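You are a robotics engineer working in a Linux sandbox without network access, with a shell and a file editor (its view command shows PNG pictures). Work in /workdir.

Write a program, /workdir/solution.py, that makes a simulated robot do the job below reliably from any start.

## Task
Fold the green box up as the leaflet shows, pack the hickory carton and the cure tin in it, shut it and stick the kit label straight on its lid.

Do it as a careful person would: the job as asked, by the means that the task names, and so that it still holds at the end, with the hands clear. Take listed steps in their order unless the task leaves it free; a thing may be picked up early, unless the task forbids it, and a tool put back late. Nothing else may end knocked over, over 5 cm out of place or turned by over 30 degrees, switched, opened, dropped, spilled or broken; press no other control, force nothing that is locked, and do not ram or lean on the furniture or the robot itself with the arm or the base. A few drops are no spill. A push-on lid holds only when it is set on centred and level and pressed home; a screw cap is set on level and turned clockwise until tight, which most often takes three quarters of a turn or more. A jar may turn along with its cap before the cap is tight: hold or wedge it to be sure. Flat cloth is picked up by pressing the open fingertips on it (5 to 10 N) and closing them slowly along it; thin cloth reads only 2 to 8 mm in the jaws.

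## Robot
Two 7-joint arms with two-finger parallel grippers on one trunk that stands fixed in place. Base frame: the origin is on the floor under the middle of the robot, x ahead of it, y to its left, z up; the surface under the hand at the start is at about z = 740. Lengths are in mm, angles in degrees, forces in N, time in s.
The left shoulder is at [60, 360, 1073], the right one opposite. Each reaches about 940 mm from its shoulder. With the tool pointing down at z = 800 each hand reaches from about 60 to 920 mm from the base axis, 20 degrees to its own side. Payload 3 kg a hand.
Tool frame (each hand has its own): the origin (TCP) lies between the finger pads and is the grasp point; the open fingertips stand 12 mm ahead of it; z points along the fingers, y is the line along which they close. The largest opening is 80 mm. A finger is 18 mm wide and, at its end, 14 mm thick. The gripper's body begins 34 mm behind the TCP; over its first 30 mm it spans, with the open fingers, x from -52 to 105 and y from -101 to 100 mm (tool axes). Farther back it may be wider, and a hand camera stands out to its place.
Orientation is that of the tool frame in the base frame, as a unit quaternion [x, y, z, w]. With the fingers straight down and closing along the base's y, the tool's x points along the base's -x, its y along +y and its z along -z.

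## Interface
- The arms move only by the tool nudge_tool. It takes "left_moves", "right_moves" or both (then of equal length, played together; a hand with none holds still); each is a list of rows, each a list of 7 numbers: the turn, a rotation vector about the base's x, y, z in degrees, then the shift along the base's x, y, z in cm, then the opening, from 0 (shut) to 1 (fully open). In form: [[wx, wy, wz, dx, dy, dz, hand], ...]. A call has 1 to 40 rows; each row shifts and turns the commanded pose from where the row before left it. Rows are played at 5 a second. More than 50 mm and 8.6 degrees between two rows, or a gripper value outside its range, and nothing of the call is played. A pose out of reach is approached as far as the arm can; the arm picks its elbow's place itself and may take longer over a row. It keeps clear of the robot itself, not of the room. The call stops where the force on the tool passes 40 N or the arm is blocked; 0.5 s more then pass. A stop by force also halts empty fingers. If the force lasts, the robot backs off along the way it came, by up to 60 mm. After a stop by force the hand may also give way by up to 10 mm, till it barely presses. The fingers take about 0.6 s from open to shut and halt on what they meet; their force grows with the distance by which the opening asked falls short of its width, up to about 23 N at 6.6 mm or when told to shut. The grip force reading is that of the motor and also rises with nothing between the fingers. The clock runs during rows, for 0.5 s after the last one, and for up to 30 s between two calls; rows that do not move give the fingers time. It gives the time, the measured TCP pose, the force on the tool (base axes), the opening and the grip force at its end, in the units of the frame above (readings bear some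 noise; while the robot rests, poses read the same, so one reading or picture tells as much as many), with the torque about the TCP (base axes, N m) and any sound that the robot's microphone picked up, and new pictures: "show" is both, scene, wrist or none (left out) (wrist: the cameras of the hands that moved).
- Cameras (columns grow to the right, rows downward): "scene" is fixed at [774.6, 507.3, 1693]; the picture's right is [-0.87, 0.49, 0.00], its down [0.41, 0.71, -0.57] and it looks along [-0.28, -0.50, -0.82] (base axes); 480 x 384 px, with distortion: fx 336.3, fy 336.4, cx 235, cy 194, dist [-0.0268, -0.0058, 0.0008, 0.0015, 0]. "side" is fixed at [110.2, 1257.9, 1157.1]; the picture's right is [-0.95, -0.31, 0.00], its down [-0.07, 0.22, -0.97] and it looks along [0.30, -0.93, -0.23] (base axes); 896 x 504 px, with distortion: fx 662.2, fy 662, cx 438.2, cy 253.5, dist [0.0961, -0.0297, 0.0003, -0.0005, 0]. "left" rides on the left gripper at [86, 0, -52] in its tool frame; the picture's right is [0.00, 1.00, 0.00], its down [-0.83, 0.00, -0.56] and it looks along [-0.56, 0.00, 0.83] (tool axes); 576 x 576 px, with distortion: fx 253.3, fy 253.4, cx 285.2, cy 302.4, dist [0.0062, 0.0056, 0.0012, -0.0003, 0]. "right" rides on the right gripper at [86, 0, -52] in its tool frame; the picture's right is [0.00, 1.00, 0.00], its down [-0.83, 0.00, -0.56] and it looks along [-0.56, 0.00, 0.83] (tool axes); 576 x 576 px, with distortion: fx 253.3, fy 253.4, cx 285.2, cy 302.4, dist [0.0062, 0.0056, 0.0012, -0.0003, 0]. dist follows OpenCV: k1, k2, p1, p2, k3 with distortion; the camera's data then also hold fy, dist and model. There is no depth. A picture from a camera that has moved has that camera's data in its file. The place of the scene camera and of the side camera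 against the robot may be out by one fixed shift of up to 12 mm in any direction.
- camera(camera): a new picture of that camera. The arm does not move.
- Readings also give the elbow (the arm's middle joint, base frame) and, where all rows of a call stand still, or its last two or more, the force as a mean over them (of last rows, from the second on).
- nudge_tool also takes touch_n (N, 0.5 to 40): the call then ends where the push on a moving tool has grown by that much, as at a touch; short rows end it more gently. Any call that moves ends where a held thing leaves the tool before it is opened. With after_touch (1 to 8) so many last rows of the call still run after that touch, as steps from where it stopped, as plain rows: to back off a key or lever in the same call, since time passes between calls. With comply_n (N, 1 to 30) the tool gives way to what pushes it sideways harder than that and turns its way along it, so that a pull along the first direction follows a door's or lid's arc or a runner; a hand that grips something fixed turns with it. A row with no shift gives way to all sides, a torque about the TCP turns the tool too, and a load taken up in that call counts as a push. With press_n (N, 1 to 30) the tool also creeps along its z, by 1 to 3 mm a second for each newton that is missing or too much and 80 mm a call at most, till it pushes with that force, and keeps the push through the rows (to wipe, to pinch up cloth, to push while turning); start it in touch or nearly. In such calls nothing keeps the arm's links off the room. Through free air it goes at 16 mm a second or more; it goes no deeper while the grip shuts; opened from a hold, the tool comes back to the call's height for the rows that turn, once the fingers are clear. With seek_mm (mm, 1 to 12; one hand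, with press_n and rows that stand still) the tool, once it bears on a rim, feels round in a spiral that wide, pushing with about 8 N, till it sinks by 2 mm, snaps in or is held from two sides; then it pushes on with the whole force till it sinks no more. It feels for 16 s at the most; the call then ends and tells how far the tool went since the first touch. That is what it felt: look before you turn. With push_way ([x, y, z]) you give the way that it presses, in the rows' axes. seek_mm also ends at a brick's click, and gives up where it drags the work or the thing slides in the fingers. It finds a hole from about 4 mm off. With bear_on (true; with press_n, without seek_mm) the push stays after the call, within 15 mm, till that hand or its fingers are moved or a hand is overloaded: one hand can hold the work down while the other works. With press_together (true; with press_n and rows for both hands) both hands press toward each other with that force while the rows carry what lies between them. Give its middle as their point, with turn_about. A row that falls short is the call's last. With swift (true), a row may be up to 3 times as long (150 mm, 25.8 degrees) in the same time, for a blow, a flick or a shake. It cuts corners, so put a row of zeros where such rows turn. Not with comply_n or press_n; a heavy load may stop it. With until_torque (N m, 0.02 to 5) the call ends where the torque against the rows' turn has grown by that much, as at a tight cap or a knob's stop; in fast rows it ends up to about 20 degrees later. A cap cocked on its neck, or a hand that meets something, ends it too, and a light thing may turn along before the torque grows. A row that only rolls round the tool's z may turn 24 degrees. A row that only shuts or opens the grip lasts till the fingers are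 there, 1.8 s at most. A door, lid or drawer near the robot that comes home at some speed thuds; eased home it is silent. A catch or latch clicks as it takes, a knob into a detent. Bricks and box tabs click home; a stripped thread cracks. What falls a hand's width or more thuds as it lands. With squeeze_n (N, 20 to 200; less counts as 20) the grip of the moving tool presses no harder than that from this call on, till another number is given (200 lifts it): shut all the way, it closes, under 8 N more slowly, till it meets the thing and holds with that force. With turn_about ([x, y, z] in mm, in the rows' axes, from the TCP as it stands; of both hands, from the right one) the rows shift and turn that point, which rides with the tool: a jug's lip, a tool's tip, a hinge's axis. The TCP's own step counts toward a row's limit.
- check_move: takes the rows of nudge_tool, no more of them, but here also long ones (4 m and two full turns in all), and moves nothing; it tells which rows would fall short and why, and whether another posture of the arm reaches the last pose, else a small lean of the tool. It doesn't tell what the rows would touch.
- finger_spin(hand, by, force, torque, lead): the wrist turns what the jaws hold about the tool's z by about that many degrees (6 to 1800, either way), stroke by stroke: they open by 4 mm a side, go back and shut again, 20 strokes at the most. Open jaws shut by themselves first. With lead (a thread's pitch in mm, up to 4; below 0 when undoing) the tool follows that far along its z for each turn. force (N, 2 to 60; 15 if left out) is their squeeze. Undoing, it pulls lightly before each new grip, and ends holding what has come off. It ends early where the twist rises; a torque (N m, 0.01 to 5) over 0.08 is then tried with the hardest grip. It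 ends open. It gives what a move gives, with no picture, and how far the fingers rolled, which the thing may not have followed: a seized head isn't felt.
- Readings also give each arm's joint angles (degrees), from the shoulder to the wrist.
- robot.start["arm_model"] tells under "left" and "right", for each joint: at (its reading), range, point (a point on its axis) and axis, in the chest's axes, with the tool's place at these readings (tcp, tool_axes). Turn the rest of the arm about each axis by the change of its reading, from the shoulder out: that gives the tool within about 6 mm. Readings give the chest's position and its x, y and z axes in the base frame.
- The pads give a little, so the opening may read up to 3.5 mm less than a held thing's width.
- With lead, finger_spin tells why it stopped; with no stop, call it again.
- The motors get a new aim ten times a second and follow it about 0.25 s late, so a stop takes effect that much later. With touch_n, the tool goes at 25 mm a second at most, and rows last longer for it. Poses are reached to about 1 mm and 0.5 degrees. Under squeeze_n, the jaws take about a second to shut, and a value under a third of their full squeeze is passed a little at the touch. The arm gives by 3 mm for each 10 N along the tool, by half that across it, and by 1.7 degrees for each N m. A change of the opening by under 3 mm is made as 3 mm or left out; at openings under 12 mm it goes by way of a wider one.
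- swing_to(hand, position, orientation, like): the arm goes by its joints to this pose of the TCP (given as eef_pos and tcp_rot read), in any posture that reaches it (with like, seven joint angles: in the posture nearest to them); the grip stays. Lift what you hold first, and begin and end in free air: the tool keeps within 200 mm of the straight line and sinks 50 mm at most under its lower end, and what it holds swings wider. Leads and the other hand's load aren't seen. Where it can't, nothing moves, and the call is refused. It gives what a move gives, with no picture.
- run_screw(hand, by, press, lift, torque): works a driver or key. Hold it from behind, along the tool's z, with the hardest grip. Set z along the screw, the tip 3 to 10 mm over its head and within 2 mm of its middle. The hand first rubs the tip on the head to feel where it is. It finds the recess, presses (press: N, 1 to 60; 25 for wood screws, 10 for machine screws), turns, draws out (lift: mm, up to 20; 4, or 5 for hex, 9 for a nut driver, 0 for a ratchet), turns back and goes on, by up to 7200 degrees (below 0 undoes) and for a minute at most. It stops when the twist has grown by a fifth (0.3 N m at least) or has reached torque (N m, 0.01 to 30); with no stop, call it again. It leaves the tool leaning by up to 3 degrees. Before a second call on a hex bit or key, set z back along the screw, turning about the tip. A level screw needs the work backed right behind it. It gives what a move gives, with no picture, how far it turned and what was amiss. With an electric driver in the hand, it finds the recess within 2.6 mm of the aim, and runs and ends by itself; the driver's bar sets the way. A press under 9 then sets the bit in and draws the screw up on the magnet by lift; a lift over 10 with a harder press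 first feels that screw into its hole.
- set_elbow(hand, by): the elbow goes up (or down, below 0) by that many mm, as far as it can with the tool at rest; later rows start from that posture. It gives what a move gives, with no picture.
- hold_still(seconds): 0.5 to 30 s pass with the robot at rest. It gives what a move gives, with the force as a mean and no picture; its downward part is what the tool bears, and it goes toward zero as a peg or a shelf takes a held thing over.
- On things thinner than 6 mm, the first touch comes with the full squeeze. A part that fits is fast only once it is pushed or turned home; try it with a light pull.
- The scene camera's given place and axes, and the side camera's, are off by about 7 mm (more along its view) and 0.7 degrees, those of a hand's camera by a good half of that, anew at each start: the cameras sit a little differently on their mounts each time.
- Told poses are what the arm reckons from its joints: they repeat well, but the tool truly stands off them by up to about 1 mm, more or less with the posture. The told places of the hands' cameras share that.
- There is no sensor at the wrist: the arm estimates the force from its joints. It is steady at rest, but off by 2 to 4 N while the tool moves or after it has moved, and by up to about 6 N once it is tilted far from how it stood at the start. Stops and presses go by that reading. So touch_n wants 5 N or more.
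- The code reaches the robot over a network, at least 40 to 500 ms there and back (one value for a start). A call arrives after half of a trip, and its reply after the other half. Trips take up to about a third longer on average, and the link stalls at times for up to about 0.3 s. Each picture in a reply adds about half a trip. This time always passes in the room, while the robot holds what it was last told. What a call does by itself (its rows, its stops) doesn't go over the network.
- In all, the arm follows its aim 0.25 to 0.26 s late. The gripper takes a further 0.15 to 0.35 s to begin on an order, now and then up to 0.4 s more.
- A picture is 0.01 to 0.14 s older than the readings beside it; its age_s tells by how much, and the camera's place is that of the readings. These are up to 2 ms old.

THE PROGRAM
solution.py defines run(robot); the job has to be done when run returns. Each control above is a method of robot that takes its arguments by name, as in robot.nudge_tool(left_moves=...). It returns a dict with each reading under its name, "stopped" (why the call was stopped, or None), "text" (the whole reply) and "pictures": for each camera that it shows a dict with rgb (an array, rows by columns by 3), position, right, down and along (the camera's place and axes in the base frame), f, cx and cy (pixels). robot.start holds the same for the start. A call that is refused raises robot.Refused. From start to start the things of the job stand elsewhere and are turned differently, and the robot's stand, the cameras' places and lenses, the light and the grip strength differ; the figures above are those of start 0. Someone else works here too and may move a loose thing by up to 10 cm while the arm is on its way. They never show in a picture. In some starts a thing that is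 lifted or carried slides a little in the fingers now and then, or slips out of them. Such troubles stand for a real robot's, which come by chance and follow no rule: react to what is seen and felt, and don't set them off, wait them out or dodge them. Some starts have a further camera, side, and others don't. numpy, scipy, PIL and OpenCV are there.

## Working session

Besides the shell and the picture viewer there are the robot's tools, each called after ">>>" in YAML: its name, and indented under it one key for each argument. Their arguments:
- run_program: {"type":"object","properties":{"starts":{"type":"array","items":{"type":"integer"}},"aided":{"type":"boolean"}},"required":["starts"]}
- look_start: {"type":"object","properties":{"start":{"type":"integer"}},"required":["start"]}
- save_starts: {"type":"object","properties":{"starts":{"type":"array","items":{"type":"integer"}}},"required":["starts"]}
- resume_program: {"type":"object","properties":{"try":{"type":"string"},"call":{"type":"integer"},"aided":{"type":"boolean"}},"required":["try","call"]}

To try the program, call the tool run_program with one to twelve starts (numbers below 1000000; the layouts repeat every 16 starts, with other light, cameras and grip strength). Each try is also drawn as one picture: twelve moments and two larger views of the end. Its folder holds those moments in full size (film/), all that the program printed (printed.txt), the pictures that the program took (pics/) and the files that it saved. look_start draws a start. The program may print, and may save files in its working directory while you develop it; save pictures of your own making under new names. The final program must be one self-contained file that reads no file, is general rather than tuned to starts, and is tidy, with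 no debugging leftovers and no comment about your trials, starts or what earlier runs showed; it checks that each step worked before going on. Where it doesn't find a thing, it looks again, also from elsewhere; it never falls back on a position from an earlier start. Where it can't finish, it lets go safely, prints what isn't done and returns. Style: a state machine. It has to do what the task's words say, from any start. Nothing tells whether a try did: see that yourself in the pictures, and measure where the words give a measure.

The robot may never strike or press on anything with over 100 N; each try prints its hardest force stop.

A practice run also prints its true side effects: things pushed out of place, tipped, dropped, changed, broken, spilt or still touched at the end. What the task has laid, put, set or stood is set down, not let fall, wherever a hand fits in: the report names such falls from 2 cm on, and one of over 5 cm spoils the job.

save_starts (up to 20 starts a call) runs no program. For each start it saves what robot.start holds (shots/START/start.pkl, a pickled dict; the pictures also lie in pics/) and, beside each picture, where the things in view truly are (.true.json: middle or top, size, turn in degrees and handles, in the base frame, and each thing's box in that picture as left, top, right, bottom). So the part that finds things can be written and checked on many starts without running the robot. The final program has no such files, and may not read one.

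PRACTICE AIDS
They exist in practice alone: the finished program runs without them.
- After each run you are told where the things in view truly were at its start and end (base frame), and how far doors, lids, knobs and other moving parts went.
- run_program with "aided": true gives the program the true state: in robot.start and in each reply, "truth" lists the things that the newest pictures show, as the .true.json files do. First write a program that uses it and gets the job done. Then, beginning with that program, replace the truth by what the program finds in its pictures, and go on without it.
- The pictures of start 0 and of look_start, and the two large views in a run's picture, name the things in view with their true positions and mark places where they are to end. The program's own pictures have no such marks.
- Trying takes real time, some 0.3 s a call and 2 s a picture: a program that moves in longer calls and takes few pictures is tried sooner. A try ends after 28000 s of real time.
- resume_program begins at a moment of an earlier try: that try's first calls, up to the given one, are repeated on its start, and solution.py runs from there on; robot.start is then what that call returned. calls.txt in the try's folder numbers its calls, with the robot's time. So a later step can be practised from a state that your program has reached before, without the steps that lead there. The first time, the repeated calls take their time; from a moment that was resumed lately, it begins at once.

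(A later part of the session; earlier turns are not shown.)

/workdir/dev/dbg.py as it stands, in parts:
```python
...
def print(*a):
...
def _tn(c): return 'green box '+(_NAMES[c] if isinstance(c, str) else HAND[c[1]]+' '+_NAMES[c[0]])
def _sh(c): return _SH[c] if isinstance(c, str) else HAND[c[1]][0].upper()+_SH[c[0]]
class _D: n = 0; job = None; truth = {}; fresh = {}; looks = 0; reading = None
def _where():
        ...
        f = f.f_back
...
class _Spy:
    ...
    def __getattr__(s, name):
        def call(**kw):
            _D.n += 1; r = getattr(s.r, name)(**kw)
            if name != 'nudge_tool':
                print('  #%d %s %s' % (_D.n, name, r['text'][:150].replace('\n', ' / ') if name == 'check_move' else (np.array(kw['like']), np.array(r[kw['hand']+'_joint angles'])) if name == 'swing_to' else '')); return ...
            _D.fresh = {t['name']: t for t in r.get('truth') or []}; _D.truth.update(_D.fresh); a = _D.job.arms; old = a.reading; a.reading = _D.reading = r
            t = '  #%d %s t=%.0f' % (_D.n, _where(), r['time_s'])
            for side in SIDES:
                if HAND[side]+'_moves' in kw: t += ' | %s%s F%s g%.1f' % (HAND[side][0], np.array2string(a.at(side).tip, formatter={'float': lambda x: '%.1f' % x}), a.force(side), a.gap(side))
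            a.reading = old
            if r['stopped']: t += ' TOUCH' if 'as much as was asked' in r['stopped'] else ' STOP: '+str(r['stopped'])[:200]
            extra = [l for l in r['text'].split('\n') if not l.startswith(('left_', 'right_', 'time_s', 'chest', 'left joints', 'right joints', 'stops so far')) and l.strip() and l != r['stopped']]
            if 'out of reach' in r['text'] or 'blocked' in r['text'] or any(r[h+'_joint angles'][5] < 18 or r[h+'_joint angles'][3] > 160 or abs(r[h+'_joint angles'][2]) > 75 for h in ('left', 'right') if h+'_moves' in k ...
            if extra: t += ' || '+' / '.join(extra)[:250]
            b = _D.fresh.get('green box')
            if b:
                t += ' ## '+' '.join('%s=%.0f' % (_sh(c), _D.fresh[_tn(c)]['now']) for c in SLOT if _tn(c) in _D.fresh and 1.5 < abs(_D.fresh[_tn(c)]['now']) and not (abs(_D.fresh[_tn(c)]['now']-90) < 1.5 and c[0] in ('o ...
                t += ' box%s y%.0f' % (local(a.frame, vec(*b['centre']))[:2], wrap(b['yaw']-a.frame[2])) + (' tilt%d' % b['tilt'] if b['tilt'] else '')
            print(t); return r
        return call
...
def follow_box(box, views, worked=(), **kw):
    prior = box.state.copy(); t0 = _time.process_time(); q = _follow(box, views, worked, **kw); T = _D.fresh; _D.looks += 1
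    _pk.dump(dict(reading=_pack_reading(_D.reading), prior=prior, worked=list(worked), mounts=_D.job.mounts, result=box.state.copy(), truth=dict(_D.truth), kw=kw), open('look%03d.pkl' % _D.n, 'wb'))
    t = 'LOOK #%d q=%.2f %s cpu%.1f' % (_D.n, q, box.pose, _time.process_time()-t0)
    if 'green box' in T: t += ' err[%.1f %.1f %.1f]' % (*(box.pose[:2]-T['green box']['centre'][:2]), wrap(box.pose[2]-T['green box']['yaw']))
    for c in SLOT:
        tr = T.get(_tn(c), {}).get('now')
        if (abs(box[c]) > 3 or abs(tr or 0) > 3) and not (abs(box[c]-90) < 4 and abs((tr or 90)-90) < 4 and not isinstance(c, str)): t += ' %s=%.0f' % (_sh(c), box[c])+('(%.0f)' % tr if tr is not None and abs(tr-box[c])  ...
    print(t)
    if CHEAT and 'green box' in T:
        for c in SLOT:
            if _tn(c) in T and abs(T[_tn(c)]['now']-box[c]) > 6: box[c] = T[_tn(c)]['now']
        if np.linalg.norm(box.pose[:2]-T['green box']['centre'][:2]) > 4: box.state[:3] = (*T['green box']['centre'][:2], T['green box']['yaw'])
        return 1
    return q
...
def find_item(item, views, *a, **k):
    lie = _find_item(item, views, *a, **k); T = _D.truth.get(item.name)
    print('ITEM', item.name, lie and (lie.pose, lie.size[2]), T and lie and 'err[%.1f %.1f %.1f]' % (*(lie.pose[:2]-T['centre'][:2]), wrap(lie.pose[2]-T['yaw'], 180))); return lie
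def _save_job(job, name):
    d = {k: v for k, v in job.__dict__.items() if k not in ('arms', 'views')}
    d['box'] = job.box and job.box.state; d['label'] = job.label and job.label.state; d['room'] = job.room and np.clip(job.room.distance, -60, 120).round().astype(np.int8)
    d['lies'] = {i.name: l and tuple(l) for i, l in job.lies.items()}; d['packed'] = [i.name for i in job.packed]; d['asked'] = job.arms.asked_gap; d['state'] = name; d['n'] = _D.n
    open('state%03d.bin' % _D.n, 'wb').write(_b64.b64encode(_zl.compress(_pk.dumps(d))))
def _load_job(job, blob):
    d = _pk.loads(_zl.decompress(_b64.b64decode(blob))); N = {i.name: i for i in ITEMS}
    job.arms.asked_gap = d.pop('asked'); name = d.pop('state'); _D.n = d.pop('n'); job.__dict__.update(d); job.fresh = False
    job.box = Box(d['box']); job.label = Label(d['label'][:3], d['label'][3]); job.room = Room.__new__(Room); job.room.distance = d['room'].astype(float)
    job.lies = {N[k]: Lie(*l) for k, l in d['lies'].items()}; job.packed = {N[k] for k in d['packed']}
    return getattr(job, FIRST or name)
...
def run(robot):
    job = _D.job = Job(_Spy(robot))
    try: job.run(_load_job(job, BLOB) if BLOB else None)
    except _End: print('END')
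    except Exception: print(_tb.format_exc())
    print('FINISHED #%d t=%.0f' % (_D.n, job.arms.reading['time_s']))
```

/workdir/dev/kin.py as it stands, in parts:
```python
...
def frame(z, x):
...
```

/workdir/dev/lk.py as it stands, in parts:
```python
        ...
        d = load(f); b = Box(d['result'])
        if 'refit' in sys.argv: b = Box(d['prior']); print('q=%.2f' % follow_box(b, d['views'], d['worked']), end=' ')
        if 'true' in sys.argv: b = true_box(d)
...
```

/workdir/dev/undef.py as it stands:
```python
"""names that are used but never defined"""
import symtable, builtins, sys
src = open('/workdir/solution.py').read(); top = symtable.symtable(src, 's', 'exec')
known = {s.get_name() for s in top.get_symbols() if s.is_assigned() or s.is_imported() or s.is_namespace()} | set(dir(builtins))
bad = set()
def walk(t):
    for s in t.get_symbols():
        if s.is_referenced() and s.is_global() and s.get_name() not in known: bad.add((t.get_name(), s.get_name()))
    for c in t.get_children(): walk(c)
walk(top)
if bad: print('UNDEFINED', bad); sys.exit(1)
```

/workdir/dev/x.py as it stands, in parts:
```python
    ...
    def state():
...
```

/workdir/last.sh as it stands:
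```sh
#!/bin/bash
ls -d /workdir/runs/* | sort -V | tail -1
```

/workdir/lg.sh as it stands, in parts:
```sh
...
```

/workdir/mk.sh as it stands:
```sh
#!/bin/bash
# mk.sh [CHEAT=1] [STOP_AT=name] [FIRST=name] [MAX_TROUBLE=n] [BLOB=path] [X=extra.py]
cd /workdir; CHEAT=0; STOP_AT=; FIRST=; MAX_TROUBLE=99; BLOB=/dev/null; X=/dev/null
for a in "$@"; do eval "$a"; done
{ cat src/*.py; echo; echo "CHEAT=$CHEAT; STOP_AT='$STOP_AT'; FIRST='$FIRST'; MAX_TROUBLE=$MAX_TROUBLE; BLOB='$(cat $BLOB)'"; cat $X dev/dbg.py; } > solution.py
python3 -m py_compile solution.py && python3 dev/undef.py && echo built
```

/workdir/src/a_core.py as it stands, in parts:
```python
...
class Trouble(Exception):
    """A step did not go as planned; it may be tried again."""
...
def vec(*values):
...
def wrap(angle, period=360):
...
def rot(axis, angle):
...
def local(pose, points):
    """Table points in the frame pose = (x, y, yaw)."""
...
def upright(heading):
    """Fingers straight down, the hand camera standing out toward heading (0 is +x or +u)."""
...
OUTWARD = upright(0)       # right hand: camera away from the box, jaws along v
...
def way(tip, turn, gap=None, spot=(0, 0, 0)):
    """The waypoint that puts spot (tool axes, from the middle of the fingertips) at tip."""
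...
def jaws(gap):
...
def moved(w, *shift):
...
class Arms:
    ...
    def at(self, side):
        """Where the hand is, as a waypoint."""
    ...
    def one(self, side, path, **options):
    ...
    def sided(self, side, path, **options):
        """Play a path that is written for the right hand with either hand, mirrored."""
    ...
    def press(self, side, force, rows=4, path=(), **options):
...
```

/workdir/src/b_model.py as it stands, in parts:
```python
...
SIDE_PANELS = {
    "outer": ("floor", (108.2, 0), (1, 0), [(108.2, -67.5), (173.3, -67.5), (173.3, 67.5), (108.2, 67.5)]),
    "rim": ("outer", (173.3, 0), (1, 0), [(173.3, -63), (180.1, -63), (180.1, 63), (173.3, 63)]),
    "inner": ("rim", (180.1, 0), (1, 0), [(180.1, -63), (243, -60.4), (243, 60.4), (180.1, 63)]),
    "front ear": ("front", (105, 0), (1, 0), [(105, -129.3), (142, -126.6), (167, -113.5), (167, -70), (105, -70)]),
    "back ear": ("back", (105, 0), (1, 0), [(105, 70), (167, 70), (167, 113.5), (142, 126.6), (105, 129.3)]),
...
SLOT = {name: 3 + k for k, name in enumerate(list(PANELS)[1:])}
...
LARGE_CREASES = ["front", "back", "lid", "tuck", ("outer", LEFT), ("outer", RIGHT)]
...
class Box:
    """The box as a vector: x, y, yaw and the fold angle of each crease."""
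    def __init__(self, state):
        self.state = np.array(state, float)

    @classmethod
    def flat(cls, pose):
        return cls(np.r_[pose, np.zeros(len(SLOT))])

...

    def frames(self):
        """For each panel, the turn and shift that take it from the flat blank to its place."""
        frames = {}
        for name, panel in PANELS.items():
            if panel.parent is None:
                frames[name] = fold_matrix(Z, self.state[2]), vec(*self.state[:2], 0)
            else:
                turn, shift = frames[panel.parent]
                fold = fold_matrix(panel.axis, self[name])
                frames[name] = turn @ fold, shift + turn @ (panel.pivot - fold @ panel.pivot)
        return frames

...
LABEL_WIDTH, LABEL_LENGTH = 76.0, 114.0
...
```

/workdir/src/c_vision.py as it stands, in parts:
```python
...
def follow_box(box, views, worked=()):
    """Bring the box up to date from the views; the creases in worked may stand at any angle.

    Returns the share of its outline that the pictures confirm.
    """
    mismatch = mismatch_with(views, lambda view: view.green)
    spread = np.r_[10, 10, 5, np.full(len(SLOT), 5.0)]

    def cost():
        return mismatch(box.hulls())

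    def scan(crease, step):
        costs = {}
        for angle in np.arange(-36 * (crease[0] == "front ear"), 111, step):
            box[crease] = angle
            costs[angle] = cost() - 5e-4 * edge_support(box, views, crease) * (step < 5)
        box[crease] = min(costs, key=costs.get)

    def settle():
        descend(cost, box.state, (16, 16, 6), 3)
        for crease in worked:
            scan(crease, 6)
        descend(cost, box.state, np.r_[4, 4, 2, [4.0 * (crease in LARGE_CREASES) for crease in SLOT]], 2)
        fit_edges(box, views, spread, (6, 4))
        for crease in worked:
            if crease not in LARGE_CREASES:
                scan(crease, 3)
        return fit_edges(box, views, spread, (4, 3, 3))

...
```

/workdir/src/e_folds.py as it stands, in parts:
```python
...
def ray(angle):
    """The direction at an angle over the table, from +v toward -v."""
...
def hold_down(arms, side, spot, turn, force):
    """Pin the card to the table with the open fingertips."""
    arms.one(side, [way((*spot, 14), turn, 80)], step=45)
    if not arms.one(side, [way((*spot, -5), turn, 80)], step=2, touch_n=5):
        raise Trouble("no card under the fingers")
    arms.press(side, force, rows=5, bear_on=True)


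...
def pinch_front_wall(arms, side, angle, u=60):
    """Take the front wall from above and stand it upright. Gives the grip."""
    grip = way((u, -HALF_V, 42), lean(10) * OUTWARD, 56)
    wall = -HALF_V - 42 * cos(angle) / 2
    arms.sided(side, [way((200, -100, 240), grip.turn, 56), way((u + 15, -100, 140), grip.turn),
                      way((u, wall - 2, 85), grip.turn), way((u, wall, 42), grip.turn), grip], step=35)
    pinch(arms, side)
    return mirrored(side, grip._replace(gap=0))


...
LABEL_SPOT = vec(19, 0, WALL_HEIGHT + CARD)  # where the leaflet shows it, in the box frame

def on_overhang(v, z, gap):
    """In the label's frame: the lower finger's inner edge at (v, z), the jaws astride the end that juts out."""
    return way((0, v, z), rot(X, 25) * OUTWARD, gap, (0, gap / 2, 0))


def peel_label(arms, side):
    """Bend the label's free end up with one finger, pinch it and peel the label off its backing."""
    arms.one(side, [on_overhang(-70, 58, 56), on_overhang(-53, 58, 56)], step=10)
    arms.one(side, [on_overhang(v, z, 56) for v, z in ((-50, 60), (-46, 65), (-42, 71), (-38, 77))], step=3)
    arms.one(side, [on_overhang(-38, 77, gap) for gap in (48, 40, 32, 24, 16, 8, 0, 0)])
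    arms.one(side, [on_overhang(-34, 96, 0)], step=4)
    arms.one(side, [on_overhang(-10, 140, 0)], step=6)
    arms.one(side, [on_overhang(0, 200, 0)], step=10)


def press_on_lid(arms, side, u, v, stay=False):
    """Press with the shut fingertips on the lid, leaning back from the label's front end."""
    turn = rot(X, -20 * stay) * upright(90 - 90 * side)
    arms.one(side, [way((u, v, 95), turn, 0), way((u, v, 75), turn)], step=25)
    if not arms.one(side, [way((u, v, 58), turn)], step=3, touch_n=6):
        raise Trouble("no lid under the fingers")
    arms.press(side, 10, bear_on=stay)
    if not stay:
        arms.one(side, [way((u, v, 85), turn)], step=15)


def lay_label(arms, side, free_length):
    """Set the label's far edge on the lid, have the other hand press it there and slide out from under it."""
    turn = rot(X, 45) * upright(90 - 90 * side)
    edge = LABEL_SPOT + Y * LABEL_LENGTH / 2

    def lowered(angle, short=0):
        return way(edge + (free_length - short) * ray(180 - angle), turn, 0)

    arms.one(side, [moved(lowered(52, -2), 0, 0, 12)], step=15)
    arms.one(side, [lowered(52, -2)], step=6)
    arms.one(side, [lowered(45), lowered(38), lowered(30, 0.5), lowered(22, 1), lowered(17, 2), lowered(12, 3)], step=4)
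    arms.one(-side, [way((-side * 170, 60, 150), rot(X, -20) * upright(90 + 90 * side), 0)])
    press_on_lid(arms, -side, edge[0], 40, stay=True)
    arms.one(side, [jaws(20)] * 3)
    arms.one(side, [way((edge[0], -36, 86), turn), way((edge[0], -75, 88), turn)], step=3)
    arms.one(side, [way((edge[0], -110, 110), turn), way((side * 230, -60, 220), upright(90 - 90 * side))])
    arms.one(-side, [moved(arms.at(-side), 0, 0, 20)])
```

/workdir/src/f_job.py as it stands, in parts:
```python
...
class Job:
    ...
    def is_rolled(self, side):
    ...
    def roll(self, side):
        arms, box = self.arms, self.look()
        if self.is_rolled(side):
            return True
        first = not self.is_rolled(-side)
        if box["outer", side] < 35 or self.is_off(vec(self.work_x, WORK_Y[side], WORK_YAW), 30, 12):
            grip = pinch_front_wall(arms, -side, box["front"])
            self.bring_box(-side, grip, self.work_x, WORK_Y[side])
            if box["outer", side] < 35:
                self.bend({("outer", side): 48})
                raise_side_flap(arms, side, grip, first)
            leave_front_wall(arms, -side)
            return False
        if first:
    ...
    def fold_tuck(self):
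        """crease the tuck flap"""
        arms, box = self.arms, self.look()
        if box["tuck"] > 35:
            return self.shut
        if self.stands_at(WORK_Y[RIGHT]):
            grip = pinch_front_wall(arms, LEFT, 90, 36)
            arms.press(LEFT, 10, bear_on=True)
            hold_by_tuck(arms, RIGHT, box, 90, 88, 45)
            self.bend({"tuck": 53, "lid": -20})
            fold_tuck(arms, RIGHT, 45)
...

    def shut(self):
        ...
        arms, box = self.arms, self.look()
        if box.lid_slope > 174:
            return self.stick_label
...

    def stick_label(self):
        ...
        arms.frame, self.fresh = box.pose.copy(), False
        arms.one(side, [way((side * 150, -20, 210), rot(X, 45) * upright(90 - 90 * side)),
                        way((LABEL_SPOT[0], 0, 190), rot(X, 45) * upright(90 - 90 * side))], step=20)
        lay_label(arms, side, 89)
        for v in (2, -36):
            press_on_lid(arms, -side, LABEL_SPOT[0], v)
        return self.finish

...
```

View /workdir/tmp/a.png

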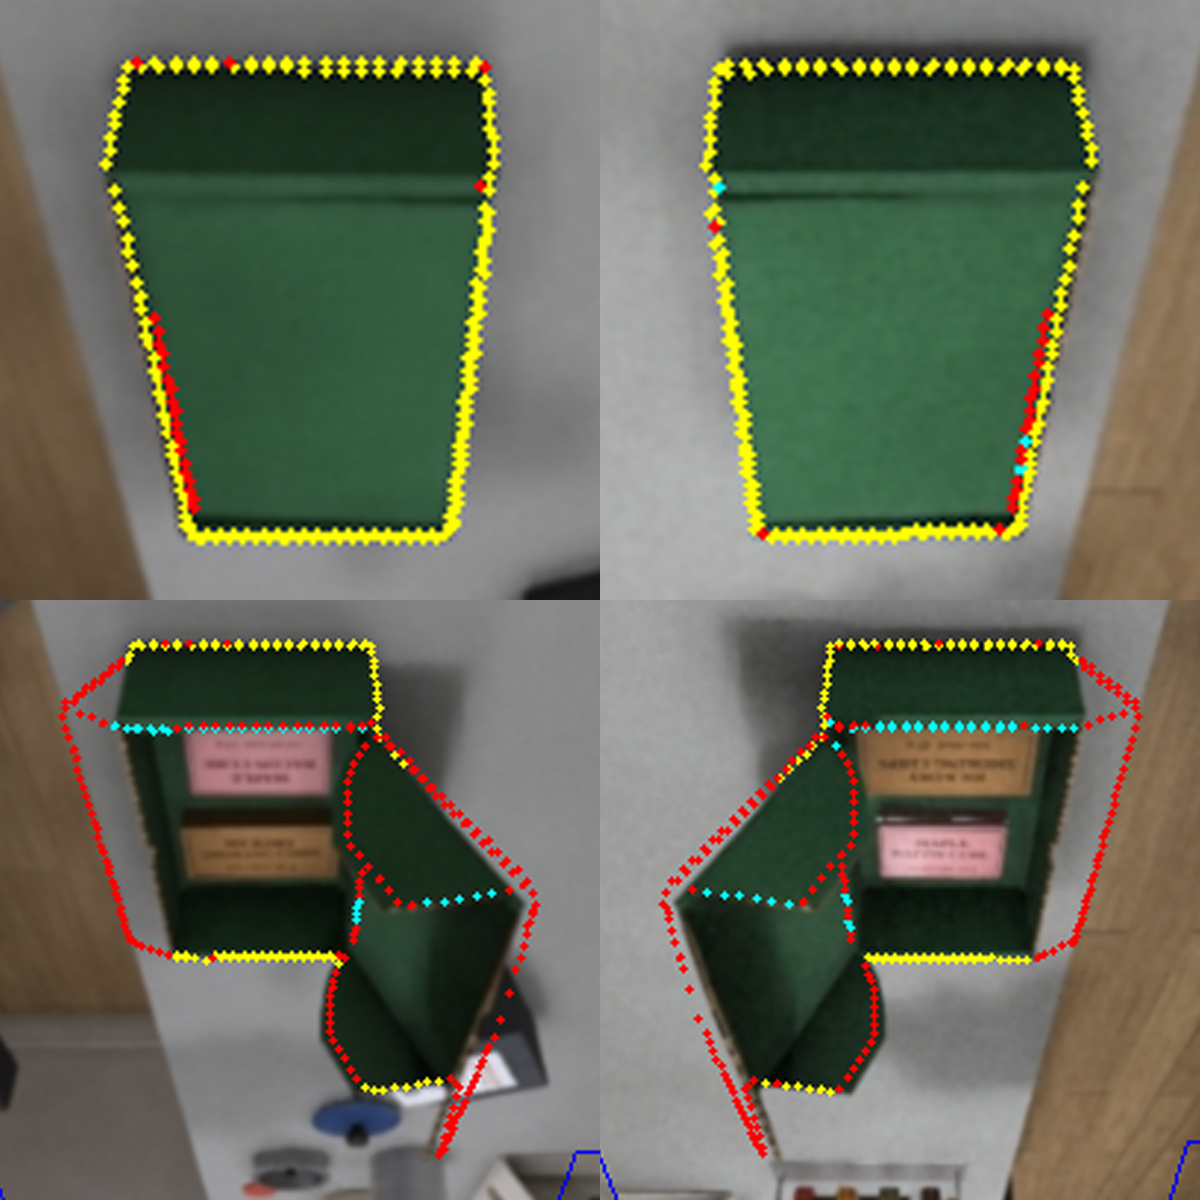

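```bash
cd /workdir; python3 - <<'E'
import re
def sub(f, a, b, n=1):
    s=open(f).read(); assert s.count(a)>=1, (f,a); assert n!=1 or s.count(a)==1, (f,a,s.count(a)); open(f,'w').write(s.replace(a,b))
open('/workdir/dev/ed.py','w').write('''def sub(f, a, b, n=1):
    f='/workdir/src/'+[x for x in __import__('os').listdir('/workdir/src') if x[0]==f][0] if len(f)==1 else f
    s=open(f).read(); assert s.count(a)==n, (f,a,s.count(a)); open(f,'w').write(s.replace(a,b))
def cut(f, a, b, new):
    """replace from the start of a up to (not including) b"""
    f='/workdir/src/'+[x for x in __import__('os').listdir('/workdir/src') if x[0]==f][0] if len(f)==1 else f
    s=open(f).read(); assert s.count(a)==1, (f,a,s.count(a)); i=s.index(a); j=s.index(b,i+1) if b else len(s); open(f,'w').write(s[:i]+new+s[j:])
''')
exec(open('/workdir/dev/ed.py').read())
sub('b','''        self.state = np.array(state, float)

    @classmethod
    def flat''','''        self.state = np.array(state, float)
        self.firm = set()  # creases that the rolled walls have locked square

    @classmethod
    def flat''')
sub('b','''    def frames(self):''','''    def lock(self, side):
        self.firm |= {"front", "back"} | {(name, side) for name in SIDE_PANELS if name != "wing"}
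        for crease in self.firm:
            self[crease] = 90

    def frames(self):''')
sub('c','''    spread = np.r_[10, 10, 5, np.full(len(SLOT), 5.0)]
''','''    loose = np.array([crease not in box.firm for crease in SLOT])
    spread = np.r_[10, 10, 5, 5.0 * loose]
''')
sub('c','np.arange(-36 * (crease[0] == "front ear"), 111, step)','np.arange(-42 * (crease == "lid" or crease[0] == "front ear"), 111, step)')
sub('c','np.r_[4, 4, 2, [4.0 * (crease in LARGE_CREASES) for crease in SLOT]]','np.r_[4, 4, 2, 4.0 * loose * [crease in LARGE_CREASES for crease in SLOT]]')
sub('f','''        if self.is_rolled(side):
            return True
''','''        if self.is_rolled(side):
            box.lock(side)
            return True
''')
sub('f','"tuck": 53, "lid": -20','"lid": -28, "tuck": 53')
sub('f','box.lid_slope > 174','box.lid_slope > 168')
cut('e','def press_on_lid','def lay_label','''def press_on_lid(arms, side, u, v, turn, stay=False):
    """Press on the lid with the shut fingertips."""
    arms.one(side, [way((u, v, 85), turn, 0), way((u, v, 73), turn)], step=25)
    if not arms.one(side, [way((u, v, 56), turn)], step=3, touch_n=6):
        raise Trouble("no lid under the fingers")
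    arms.press(side, 10, bear_on=stay)
    if not stay:
        arms.one(side, [way((u, v, 85), turn)], step=15)


''')
cut('e','def lay_label',None,'''def lay_label(arms, side, free_length):
    """Set the label's far edge on the lid, have the other hand press it there and slide out from under it."""
    straight, presser = upright(90 - 90 * side), rot(X, -26) * upright(90)
    turn, edge = rot(X, 45) * straight, LABEL_SPOT + Y * LABEL_LENGTH / 2

    def lowered(angle, short=0):
        return way(edge + (free_length - short) * ray(180 - angle), turn, 0)

    arms.one(side, [way((edge[0], 0, 220), straight), moved(lowered(52, -2), 0, 0, 30)], step=20)
    arms.one(-side, [way((-side * 210, 110, 200), upright(90 + 45 * side), 0), way((edge[0], 130, 130), presser)], step=40)
    arms.one(side, [lowered(52, -2)], step=6)
    arms.one(side, [lowered(45), lowered(38), lowered(30, 0.5), lowered(22, 1), lowered(17, 2), lowered(12, 3)], step=4)
    press_on_lid(arms, -side, edge[0], 42, presser, stay=True)
    arms.one(side, [jaws(20)] * 3)
    arms.one(side, [way((edge[0], -36, 86), turn), way((edge[0], -75, 88), turn)], step=3)
    arms.one(side, [way((edge[0], -110, 110), turn), way((edge[0], -130, 200), straight), way((side * 230, -60, 250), straight)])
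    arms.one(-side, [moved(arms.at(-side), 0, 0, 20)])
    for v in (0, -38):
        press_on_lid(arms, -side, edge[0], v, upright(90))
''')
sub('e','''    arms.one(side, [on_overhang(0, 200, 0)], step=10)
''','''    arms.one(side, [on_overhang(0, 180, 0), way((0, 0, 220), upright(90 - 90 * side))], step=10)
''')
sub('e','''def on_overhang(v, z, gap):
    """In the label's frame: the lower finger's inner edge at (v, z), the jaws astride the end that juts out."""
    return way((0, v, z), rot(X, 25) * OUTWARD, gap, (0, gap / 2, 0))''','''def on_overhang(v, z, gap):
    """In the label's frame: the lower finger's inner edge at (v, z), the jaws astride the end that juts out."""
    return way((0, v, z), rot(X, 25) * OUTWARD, gap, (0, gap / 2, 0))''')
s=open('/workdir/src/e_folds.py').read(); i=s.index('def peel_label'); j=s.index('def press_on_lid')
s=s[:i]+s[i:j].replace('arms.one(','arms.sided(').replace('upright(90 - 90 * side)','OUTWARD')+s[j:]; open('/workdir/src/e_folds.py','w').write(s)
cut('f','''        arms.one(side, [way((side * 150, -20, 210)''','''        return self.finish''','''        lay_label(arms, side, 89)
''')
sub('/workdir/dev/dbg.py',"d['label'] = job.label and","d['firm'] = job.box and job.box.firm; d['label'] = job.label and")
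sub('/workdir/dev/dbg.py',"job.box = Box(d['box']); ","job.box = Box(d['box']); job.box.firm = job.__dict__.pop('firm', set()); ")
sub('/workdir/dev/dbg.py',"result=box.state.copy(), ","result=box.state.copy(), firm=box.firm, ")
sub('/workdir/dev/lk.py',"b = Box(d['prior']); ","b = Box(d['prior']); b.firm = d.get('firm', set()); ")
sub('/workdir/dev/dbg.py',"            print(t); return r","""            l = _D.fresh.get('kit label')
            if l and _where().startswith(('peel', 'lay', 'press_on', 'face_l')): t += ' label%s y%.1f t%d' % (np.array2string(local(a.frame, vec(*l['centre']))-Z*740, formatter={'float': lambda x: '%.1f' % x}), wrap(l['yaw']-a.frame[2]), l['tilt'])
            print(t); return r""")
sub('/workdir/dev/dbg.py',"    print('FINISHED #%d","""    T = _D.truth
    if 'green box' in T and 'kit label' in T:
        p = vec(*T['green box']['centre'][:2], T['green box']['yaw']); print('RESULT', *['%s%s y%.0f t%d;' % (n, local(p, vec(*T[n]['centre']))-Z*740, wrap(T[n]['yaw']-p[2], 180 if n != 'kit label' else 360), T[n]['tilt']) for n in ('kit label', 'cure tin', 'hickory carton') if n in T], *['%s=%.0f' % (_sh(c), T[_tn(c)]['now']) for c in SLOT if _tn(c) in T and abs(T[_tn(c)]['now']-90) > 4])
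    print('FINISHED #%d""")
E
sed -i 's/return _D.job/return _D.job/' dev/dbg.py; cat dev/dry.py | grep -n 078; for k in 12 2; do python3 dev/dry.py $k near ik | tail -20; done
```

```text
6:k = int(sys.argv[1]); rs = pickle.load(open('/workdir/runs/078_start%d/survey.pkl' % k, 'rb')); r = Stub(k); job = Job(r); shots = iter(rs[1:])
raise_front: the front wall does not come up
Not done: gave up at the step 'roll the right wall over its ears' and did not go on.

calls 337 rows 2692 time 706.8999999999993
fold_front_wall                hands  93 arm 121 joint -30 l j4[ 11.  81.   6.  14.   4. 124.  15.] z216
prise_front_wall               hands   0 arm  36 joint 46 r j2 z49
hold_down<prise_front_wall     hands  86 arm  79 joint -143 l j4[ 15.  99.   6.   6.   5. 128.  17.] z49
let_go                         hands   1 arm   9 joint -105 l j4[ 15.  99.   4.   6.   7. 123.  17.] z49
look<raise_front               hands  33 arm  94 joint 19 l j4 z385
fold_back_ear                  hands  12 arm  88 joint 29 l j4 z120
fold_front_ear                 hands   3 arm  73 joint 10 l j4 z152
raise_side_flap                hands  21 arm  78 joint 20 l j4 z125
play                           hands   2 arm 116 joint 55 r j2 z138
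leave_side_wall                hands  38 arm 116 joint 46 r j4 z155

calls 330 rows 2560 time 676.9999999999993
locate                         hands 999 arm 428 joint 2 l j4[ -3.  -5. -25. 172. -43.  13. -68.] z188
pick                           hands 999 arm 532 joint -1 l j4[-11. -16.  -6. 174.  13.  26.  55.] z122
clear_table                    hands 999 arm 553 joint 4 l j4[  2.   3. -12. 170.  39.  13.  28.] z156
set_down                       hands 999 arm 567 joint 2 l j4[ -4.  -2. -26. 171. -52.  10. -68.] z121
prise_front_wall               hands   0 arm  93 joint 40 r j7 z81
let_go                         hands   1 arm 113 joint 38 r j4 z81
look<raise_front               hands  33 arm  94 joint 32 r j4 z385
unpinch<leave_front_wall       hands 102 arm 151 joint 3 l j4[  -9.  -14.   12.  171.   31.   26. -115.] z152
fold_back_wall                 hands 999 arm 189 joint 2 l j4[ 15. -10.  36. 172.  20.  17.  32.] z105
pinch_front_wall<fold_ears     hands 999 arm 360 joint 6 l j4 z152
fold_back_ear                  hands  12 arm  88 joint 21 l j4 z120
fold_front_ear                 hands   3 arm  71 joint 2 l j4[  2. -15.  18. 172.  42.  24. -19.] z151
look<fold_ears                 hands 999 arm 329 joint 6 l j4 z274
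pinch_front_wall<roll          hands 999 arm 336 joint 4 l j4[  -7.  -24.   17.  170.   30.   36. -106.] z152
raise_side_flap                hands  21 arm  75 joint 11 l j4 z125
look<roll                      hands 999 arm 377 joint 6 l j4 z281
play                           hands   2 arm 119 joint 58 r j4 z138
leave_side_wall                hands  38 arm 116 joint 38 r j4 z155
```

```bash
cd /workdir; ./mk.sh BLOB=runs/104_start13/state301.bin MAX_TROUBLE=0
```

```text
built
```

>>> resume_program:
  try: "104_start13"
  call: 301
  aided: true

```text
start 13: the program ran to its end; ended at 866 s after 22 calls; force stops 0; side effects: ck label is still touched; picture: runs/105_start13/film.png
truly, at the start (base frame, mm): green box middle [557.0, 101.0, 741.0], turned -84.0 degrees; hickory carton middle [721.0, 413.0, 750.0], turned -80.0 degrees; green box inside top [561.0, 101.0, 743.0], turned -84.0 degrees; cure tin middle [501.0, 439.0, 750.0], turned 119.0 degrees; kit label middle [673.0, -256.0, 815.0], turned -63.0 degrees; green box right wall top middle [577.0, -75.0, 741.0], turned to 0.0 degrees (shut 90.0, open 0.0); green box right inner wall middle [581.0, -110.0, 741.0], turned to 0.0 degrees (shut 90.0, open 0.0); green box right outer wall middle [573.0, -40.0, 741.0], turned to 0.0 degrees (shut 90.0, open 0.0); green box right front ear middle [475.0, -44.0, 741.0], turned to -0.0 degrees (shut 90.0, open 0.0); green box right back ear middle [669.0, -23.0, 741.0], turned to 0.0 degrees (shut 90.0, open 0.0); label feeder middle [697.0, -245.0, 777.0], turned -63.0 degrees; green box front wall middle [459.0, 90.0, 741.0], turned to 0.0 degrees (shut 90.0, open 0.0); green box back wall middle [656.0, 111.0, 741.0], turned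 to -0.0 degrees (shut 90.0, open 0.0); green box left inner wall middle [534.0, 311.0, 741.0], turned to 0.0 degrees (shut 90.0, open 0.0); green box right lid wing middle [767.0, 2.0, 741.0], turned to 0.0 degrees (shut 90.0, open 0.0); green box left wall top middle [538.0, 276.0, 741.0], turned to 0.0 degrees (shut 90.0, open 0.0)
truly, at the end (base frame, mm): green box middle [500.0, 50.0, 741.0], turned -90.0 degrees; green box inside top [504.0, 50.0, 743.0], turned -90.0 degrees; cure tin middle [503.0, 91.0, 753.0], turned 179.0 degrees; kit label middle [498.0, 29.0, 806.0], turned -91.0 degrees; green box lid middle [501.0, 50.0, 804.0], turned to 91.4 degrees (shut 90.0, open 0.0); green box back wall middle [566.0, 49.0, 774.0], turned to 90.6 degrees (shut 90.0, open 0.0); green box right wall top middle [499.0, -55.0, 807.0], turned to 89.1 degrees (shut 90.0, open 0.0); green box right lid wing middle [500.0, -46.0, 780.0], turned to 92.1 degrees (shut 90.0, open 0.0); green box right inner wall middle [499.0, -52.0, 775.0], turned to 90.3 degrees (shut 90.0, open 0.0); green box right outer wall middle [499.0, -59.0, 774.0], turned to 89.6 degrees (shut 90.0, open 0.0); green box tuck flap middle [437.0, 50.0, 773.0], turned to 88.1 degrees (shut 90.0, open 0.0); green box front wall middle [433.0, 50.0, 774.0], turned to 89.4 degrees (shut 90.0, open 0.0); green box right front ear middle [463.0, -55.0, 773.0], turned to 89.6 degrees (shut 90.0, open 0.0); green box left lid wing middle [501.0, 146.0, 780.0], turned to 91.5 degrees (shut 90.0, open 0.0); green box left wall top middle [501.0, 155.0, 807.0], turned to 86.5 degrees (shut 90.0, open 0.0); green box left back ear middle [537.0, 155.0, 772.0], turned to 89.6 degrees (shut 90.0, open 0.0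)
truly, parts that move: green box right wall top turns from 90 (shut) to 0 (open) degrees: 0 at the start, 0 to 89.1 on the way, 89.1 at the end; green box right inner wall turns from 90 (shut) to 0 (open) degrees: 0 at the start, 0 to 90.3 on the way, 90.3 at the end; green box right outer wall turns from 90 (shut) to 0 (open) degrees: 0 at the start, 0 to 89.6 on the way, 89.6 at the end; green box right front ear turns from 90 (shut) to 0 (open) degrees: -0 at the start, -0 to 89.6 on the way, 89.6 at the end; green box right back ear turns from 90 (shut) to 0 (open) degrees: 0 at the start, 0 to 0 on the way, 0 at the end; green box front wall turns from 90 (shut) to 0 (open) degrees: 0 at the start, 0 to 90.5 on the way, 89.4 at the end; green box back wall turns from 90 (shut) to 0 (open) degrees: -0 at the start, -0 to 91.2 on the way, 90.6 at the end; green box left inner wall turns from 90 (shut) to 0 (open) degrees: 0 at the start, 0 to 92.8 on the way, 92.8 at the end
```

```bash
cd /workdir; W=330 ./lg.sh 105 301 340 | sed -E 's/## .*box\[/box[/'; ./lg.sh 105 | tail -4
```

```text
/workdir/runs/105_start13
  #302 snap:1423 t=809 | l[-250.3 19.5 359.7] F[2 2 1] g79.6 | r[250.4 20.0 359.8] F[-1 -1 0] g79.6 box[-0 0] y0
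LOOK #302 q=0.87 [499 49 -91] cpu0.2 err[-0.9 -1.5 -0.5] F=90 B=89 lid=85(91) tk=90 LT=86 RO=104(90)
  #303 swing_to (array([-29, 10, 28, 131, 24, 68, -101]), array([-9, 1, 9, 112, 21, 68, -98]))
  #304 swing_to (array([-17, 10, 28, 130, 28, 63, -92]), array([-9, 3, 19, 111, 21, 64, -88]))
  #305 check_move every row is in reach
  #306 snap:1423 t=815 | r[-0.1 -20.5 229.5] F[-1 -0 2] g79.6 box[-350 -18] y-27
  #307 face_label:1740 t=817 | r[0.2 -85.0 129.8] F[-1 1 2] g55.6 J[-9 1 9 112 21 68 -98][-22 15 31 143 30 0 -140] box[-351 -18] y-27 label[0.3 0.1 75.0] y0.4 t0
  #308 peel_label:1331 t=820 | r[-0.4 -27.9 70.2] F[-0 0 2] g55.6 J[-9 1 9 112 21 68 -98][-9 30 20 131 24 -3 -134] box[-351 -18] y-27 label[0.3 0.1 75.0] y0.4 t0
  #309 peel_label:1332 t=823 | r[0.1 -12.1 89.0] F[-1 0 2] g55.6 J[-9 1 9 112 21 68 -98][-5 28 17 129 24 0 -132] box[-351 -18] y-27 label[0.7 3.2 86.0] y0.4 t0
  #310 peel_label:1333 t=826 | r[0.5 -32.7 85.0] F[-2 8 16] g0.6 J[-9 1 9 112 21 68 -98][-12 28 23 133 24 -4 -135] box[-351 -18] y-27 label[-0.2 -18.7 109.0] y0.4 t64
  #311 peel_label:1334 t=828 | r[-0.6 -39.2 87.4] F[3 7 -6] g0.4 J[-9 1 9 112 21 68 -98][-10 26 20 134 24 -1 -133] box[-351 -18] y-27 label[0.3 -4.4 93.0] y-0.6 t3
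  #312 peel_label:1335 t=831 | r[0.4 -10.2 140.9] F[-0 -1 1] g0.4 J[-9 1 9 112 21 68 -98][-2 20 14 130 23 7 -130] box[-351 -18] y-27 label[0.7 12.2 120.0] y0.4 t54
  #313 peel_label:1336 t=834 | r[0.2 -0.5 219.8] F[-0 0 1] g0.4 box[-351 -18] y-27 label[0.7 -1.3 189.0] y-0.6 t91
  #314 lay_label:1357 t=840 | r[18.1 0.8 168.7] F[-2 2 2] g0.4 box[-1 1] y1 label[18.4 17.1 142.0] y-0.5 t55
  #315 lay_label:1358 t=845 | l[19.4 129.6 130.1] F[1 2 0] g0.0 box[-1 1] y1 label[18.4 17.1 142.0] y-0.5 t55
  #316 lay_label:1359 t=847 | r[19.2 1.4 140.0] F[-1 1 4] g0.4 box[-1 1] y1 label[19.4 18.1 114.0] y-0.5 t54
  #317 lay_label:1360 t=851 | r[18.8 -26.7 86.4] F[-0 1 4] g0.4 box[-1 1] y1 label[19.5 5.1 86.0] y-0.5 t17
  #318 press_on_lid:1341 t=854 | l[19.0 42.1 73.1] F[2 1 2] g0.0 box[-1 1] y1 label[19.5 5.1 86.0] y-0.5 t17
  #319 press_on_lid:1342 t=855 | l[20.0 42.8 72.1] F[1 1 2] g0.0 TOUCH box[-1 1] y1 label[19.5 5.1 86.0] y-0.5 t17
  #320 press_on_lid:1344 t=857 | l[19.8 43.0 71.9] F[2 -0 9] g0.0 box[-1 1] y1 label[19.5 5.1 86.0] y-0.5 t17
  #321 lay_label:1362 t=859 | r[18.9 -26.7 86.5] F[-1 2 4] g20.4 box[-1 1] y1 label[19.5 2.1 81.0] y-0.5 t16
  #322 lay_label:1363 t=864 | r[19.6 -74.7 86.7] F[-2 2 4] g20.4 box[-1 1] y1 label[19.5 -0.9 66.0] y-0.5 t0
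  #323 lay_label:1364 t=866 | r[29.9 -126.5 203.3] F[-2 -1 1] g20.4 J[7 42 27 98 -5 66 -146][47 0 3 138 -0 42 -39] || right hand out of reach, approached as far as the arm can: row 10 (row 10: the arm would meet the other arm; short by 17.0 mm and 0.0 degrees) box[-1 1] y1 label[19.5 -
TROUBLE stick_label out of reach
END
RESULT kit label[21 -2 66] y-1 t0; cure tin[-41 3 13] y89 t0; hickory carton[41 1 13] y-90 t0;
FINISHED #323 t=866
TROUBLE stick_label out of reach
END
RESULT kit label[21 -2 66] y-1 t0; cure tin[-41 3 13] y89 t0; hickory carton[41 1 13] y-90 t0;
FINISHED #323 t=866
```

View /workdir/runs/105_start13/film.png

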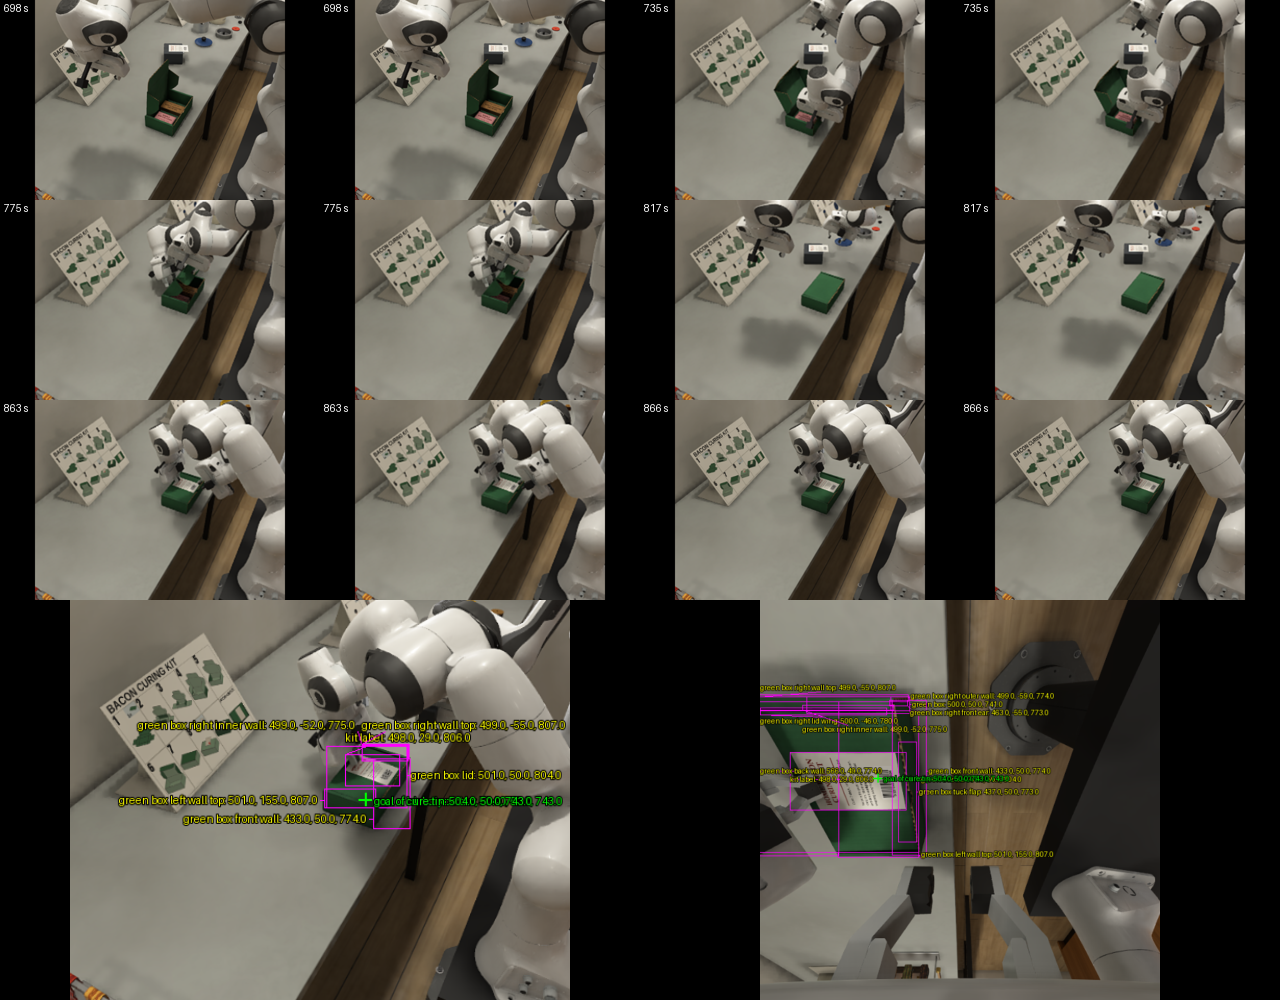

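```bash
cd /workdir; python3 - <<'E'
exec(open('/workdir/dev/ed.py').read())
sub('e','((-50, 60), (-46, 65), (-42, 71), (-38, 77))], step=3)','((-50, 60), (-46, 65), (-42, 71), (-38, 77), (-32, 83), (-26, 87))],\n               step=3)')
sub('e','on_overhang(-38, 77, gap)','on_overhang(-26, 87, gap)')
sub('e','on_overhang(-34, 96, 0)','on_overhang(-22, 104, 0)')
sub('e','way((edge[0], -130, 200), straight), way((side * 230, -60, 250), straight)]','way((side * 170, -110, 160), turn), way((side * 250, -40, 250), straight)]')
E
./mk.sh BLOB=runs/104_start13/state301.bin MAX_TROUBLE=0
```

```text
built
```

>>> resume_program:
  try: "104_start13"
  call: 301
  aided: true

```text
start 13: the program ran to its end; ended at 893 s after 34 calls; force stops 0; side effects: none; picture: runs/106_start13/film.png
truly, at the start (base frame, mm): green box middle [557.0, 101.0, 741.0], turned -84.0 degrees; hickory carton middle [721.0, 413.0, 750.0], turned -80.0 degrees; green box inside top [561.0, 101.0, 743.0], turned -84.0 degrees; cure tin middle [501.0, 439.0, 750.0], turned 119.0 degrees; kit label middle [673.0, -256.0, 815.0], turned -63.0 degrees; green box right wall top middle [577.0, -75.0, 741.0], turned to 0.0 degrees (shut 90.0, open 0.0); green box right inner wall middle [581.0, -110.0, 741.0], turned to 0.0 degrees (shut 90.0, open 0.0); green box right outer wall middle [573.0, -40.0, 741.0], turned to 0.0 degrees (shut 90.0, open 0.0); green box right front ear middle [475.0, -44.0, 741.0], turned to -0.0 degrees (shut 90.0, open 0.0); green box right back ear middle [669.0, -23.0, 741.0], turned to 0.0 degrees (shut 90.0, open 0.0); label feeder middle [697.0, -245.0, 777.0], turned -63.0 degrees; green box front wall middle [459.0, 90.0, 741.0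], turned to 0.0 degrees (shut 90.0, open 0.0); green box back wall middle [656.0, 111.0, 741.0], turned to -0.0 degrees (shut 90.0, open 0.0); green box left inner wall middle [534.0, 311.0, 741.0], turned to 0.0 degrees (shut 90.0, open 0.0); green box right lid wing middle [767.0, 2.0, 741.0], turned to 0.0 degrees (shut 90.0, open 0.0); green box left wall top middle [538.0, 276.0, 741.0], turned to 0.0 degrees (shut 90.0, open 0.0)
truly, at the end (base frame, mm): kit label middle [501.0, 29.0, 806.0], turned -90.0 degrees; label feeder middle [696.0, -245.0, 777.0], turned -64.0 degrees; green box left wall top middle [502.0, 155.0, 807.0], turned to 86.5 degrees (shut 90.0, open 0.0); green box right wall top middle [500.0, -55.0, 807.0], turned to 89.1 degrees (shut 90.0, open 0.0); green box left lid wing middle [502.0, 146.0, 780.0], turned to 91.5 degrees (shut 90.0, open 0.0); green box left outer wall middle [502.0, 158.0, 774.0], turned to 89.6 degrees (shut 90.0, open 0.0); green box right lid wing middle [501.0, -46.0, 780.0], turned to 92.1 degrees (shut 90.0, open 0.0); green box right outer wall middle [500.0, -59.0, 774.0], turned to 89.6 degrees (shut 90.0, open 0.0); green box left inner wall middle [502.0, 151.0, 775.0], turned to 92.8 degrees (shut 90.0, open 0.0); green box right inner wall middle [500.0, -52.0, 775.0], turned to 90.3 degrees (shut 90.0, open 0.0); green box lid middle [502.0, 50.0, 804.0], turned to 91.5 degrees (shut 90.0, open 0.0); green box back wall middle [567.0, 49.0, 774.0], turned to 90.6 degrees (shut 90.0, open 0.0)
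truly, parts that move: green box right wall top turns from 90 (shut) to 0 (open) degrees: 0 at the start, 0 to 89.1 on the way, 89.1 at the end; green box right inner wall turns from 90 (shut) to 0 (open) degrees: 0 at the start, 0 to 90.3 on the way, 90.3 at the end; green box right outer wall turns from 90 (shut) to 0 (open) degrees: 0 at the start, 0 to 89.6 on the way, 89.6 at the end; green box right front ear turns from 90 (shut) to 0 (open) degrees: -0 at the start, -0 to -0 on the way, -0 at the end; green box right back ear turns from 90 (shut) to 0 (open) degrees: 0 at the start, 0 to 0 on the way, 0 at the end; green box front wall turns from 90 (shut) to 0 (open) degrees: 0 at the start, 0 to 89.4 on the way, 89.4 at the end; green box back wall turns from 90 (shut) to 0 (open) degrees: -0 at the start, -0 to 90.9 on the way, 90.6 at the end; green box left inner wall turns from 90 (shut) to 0 (open) degrees: 0 at the start, 0 to 92.8 on the way, 92.8 at the end
```

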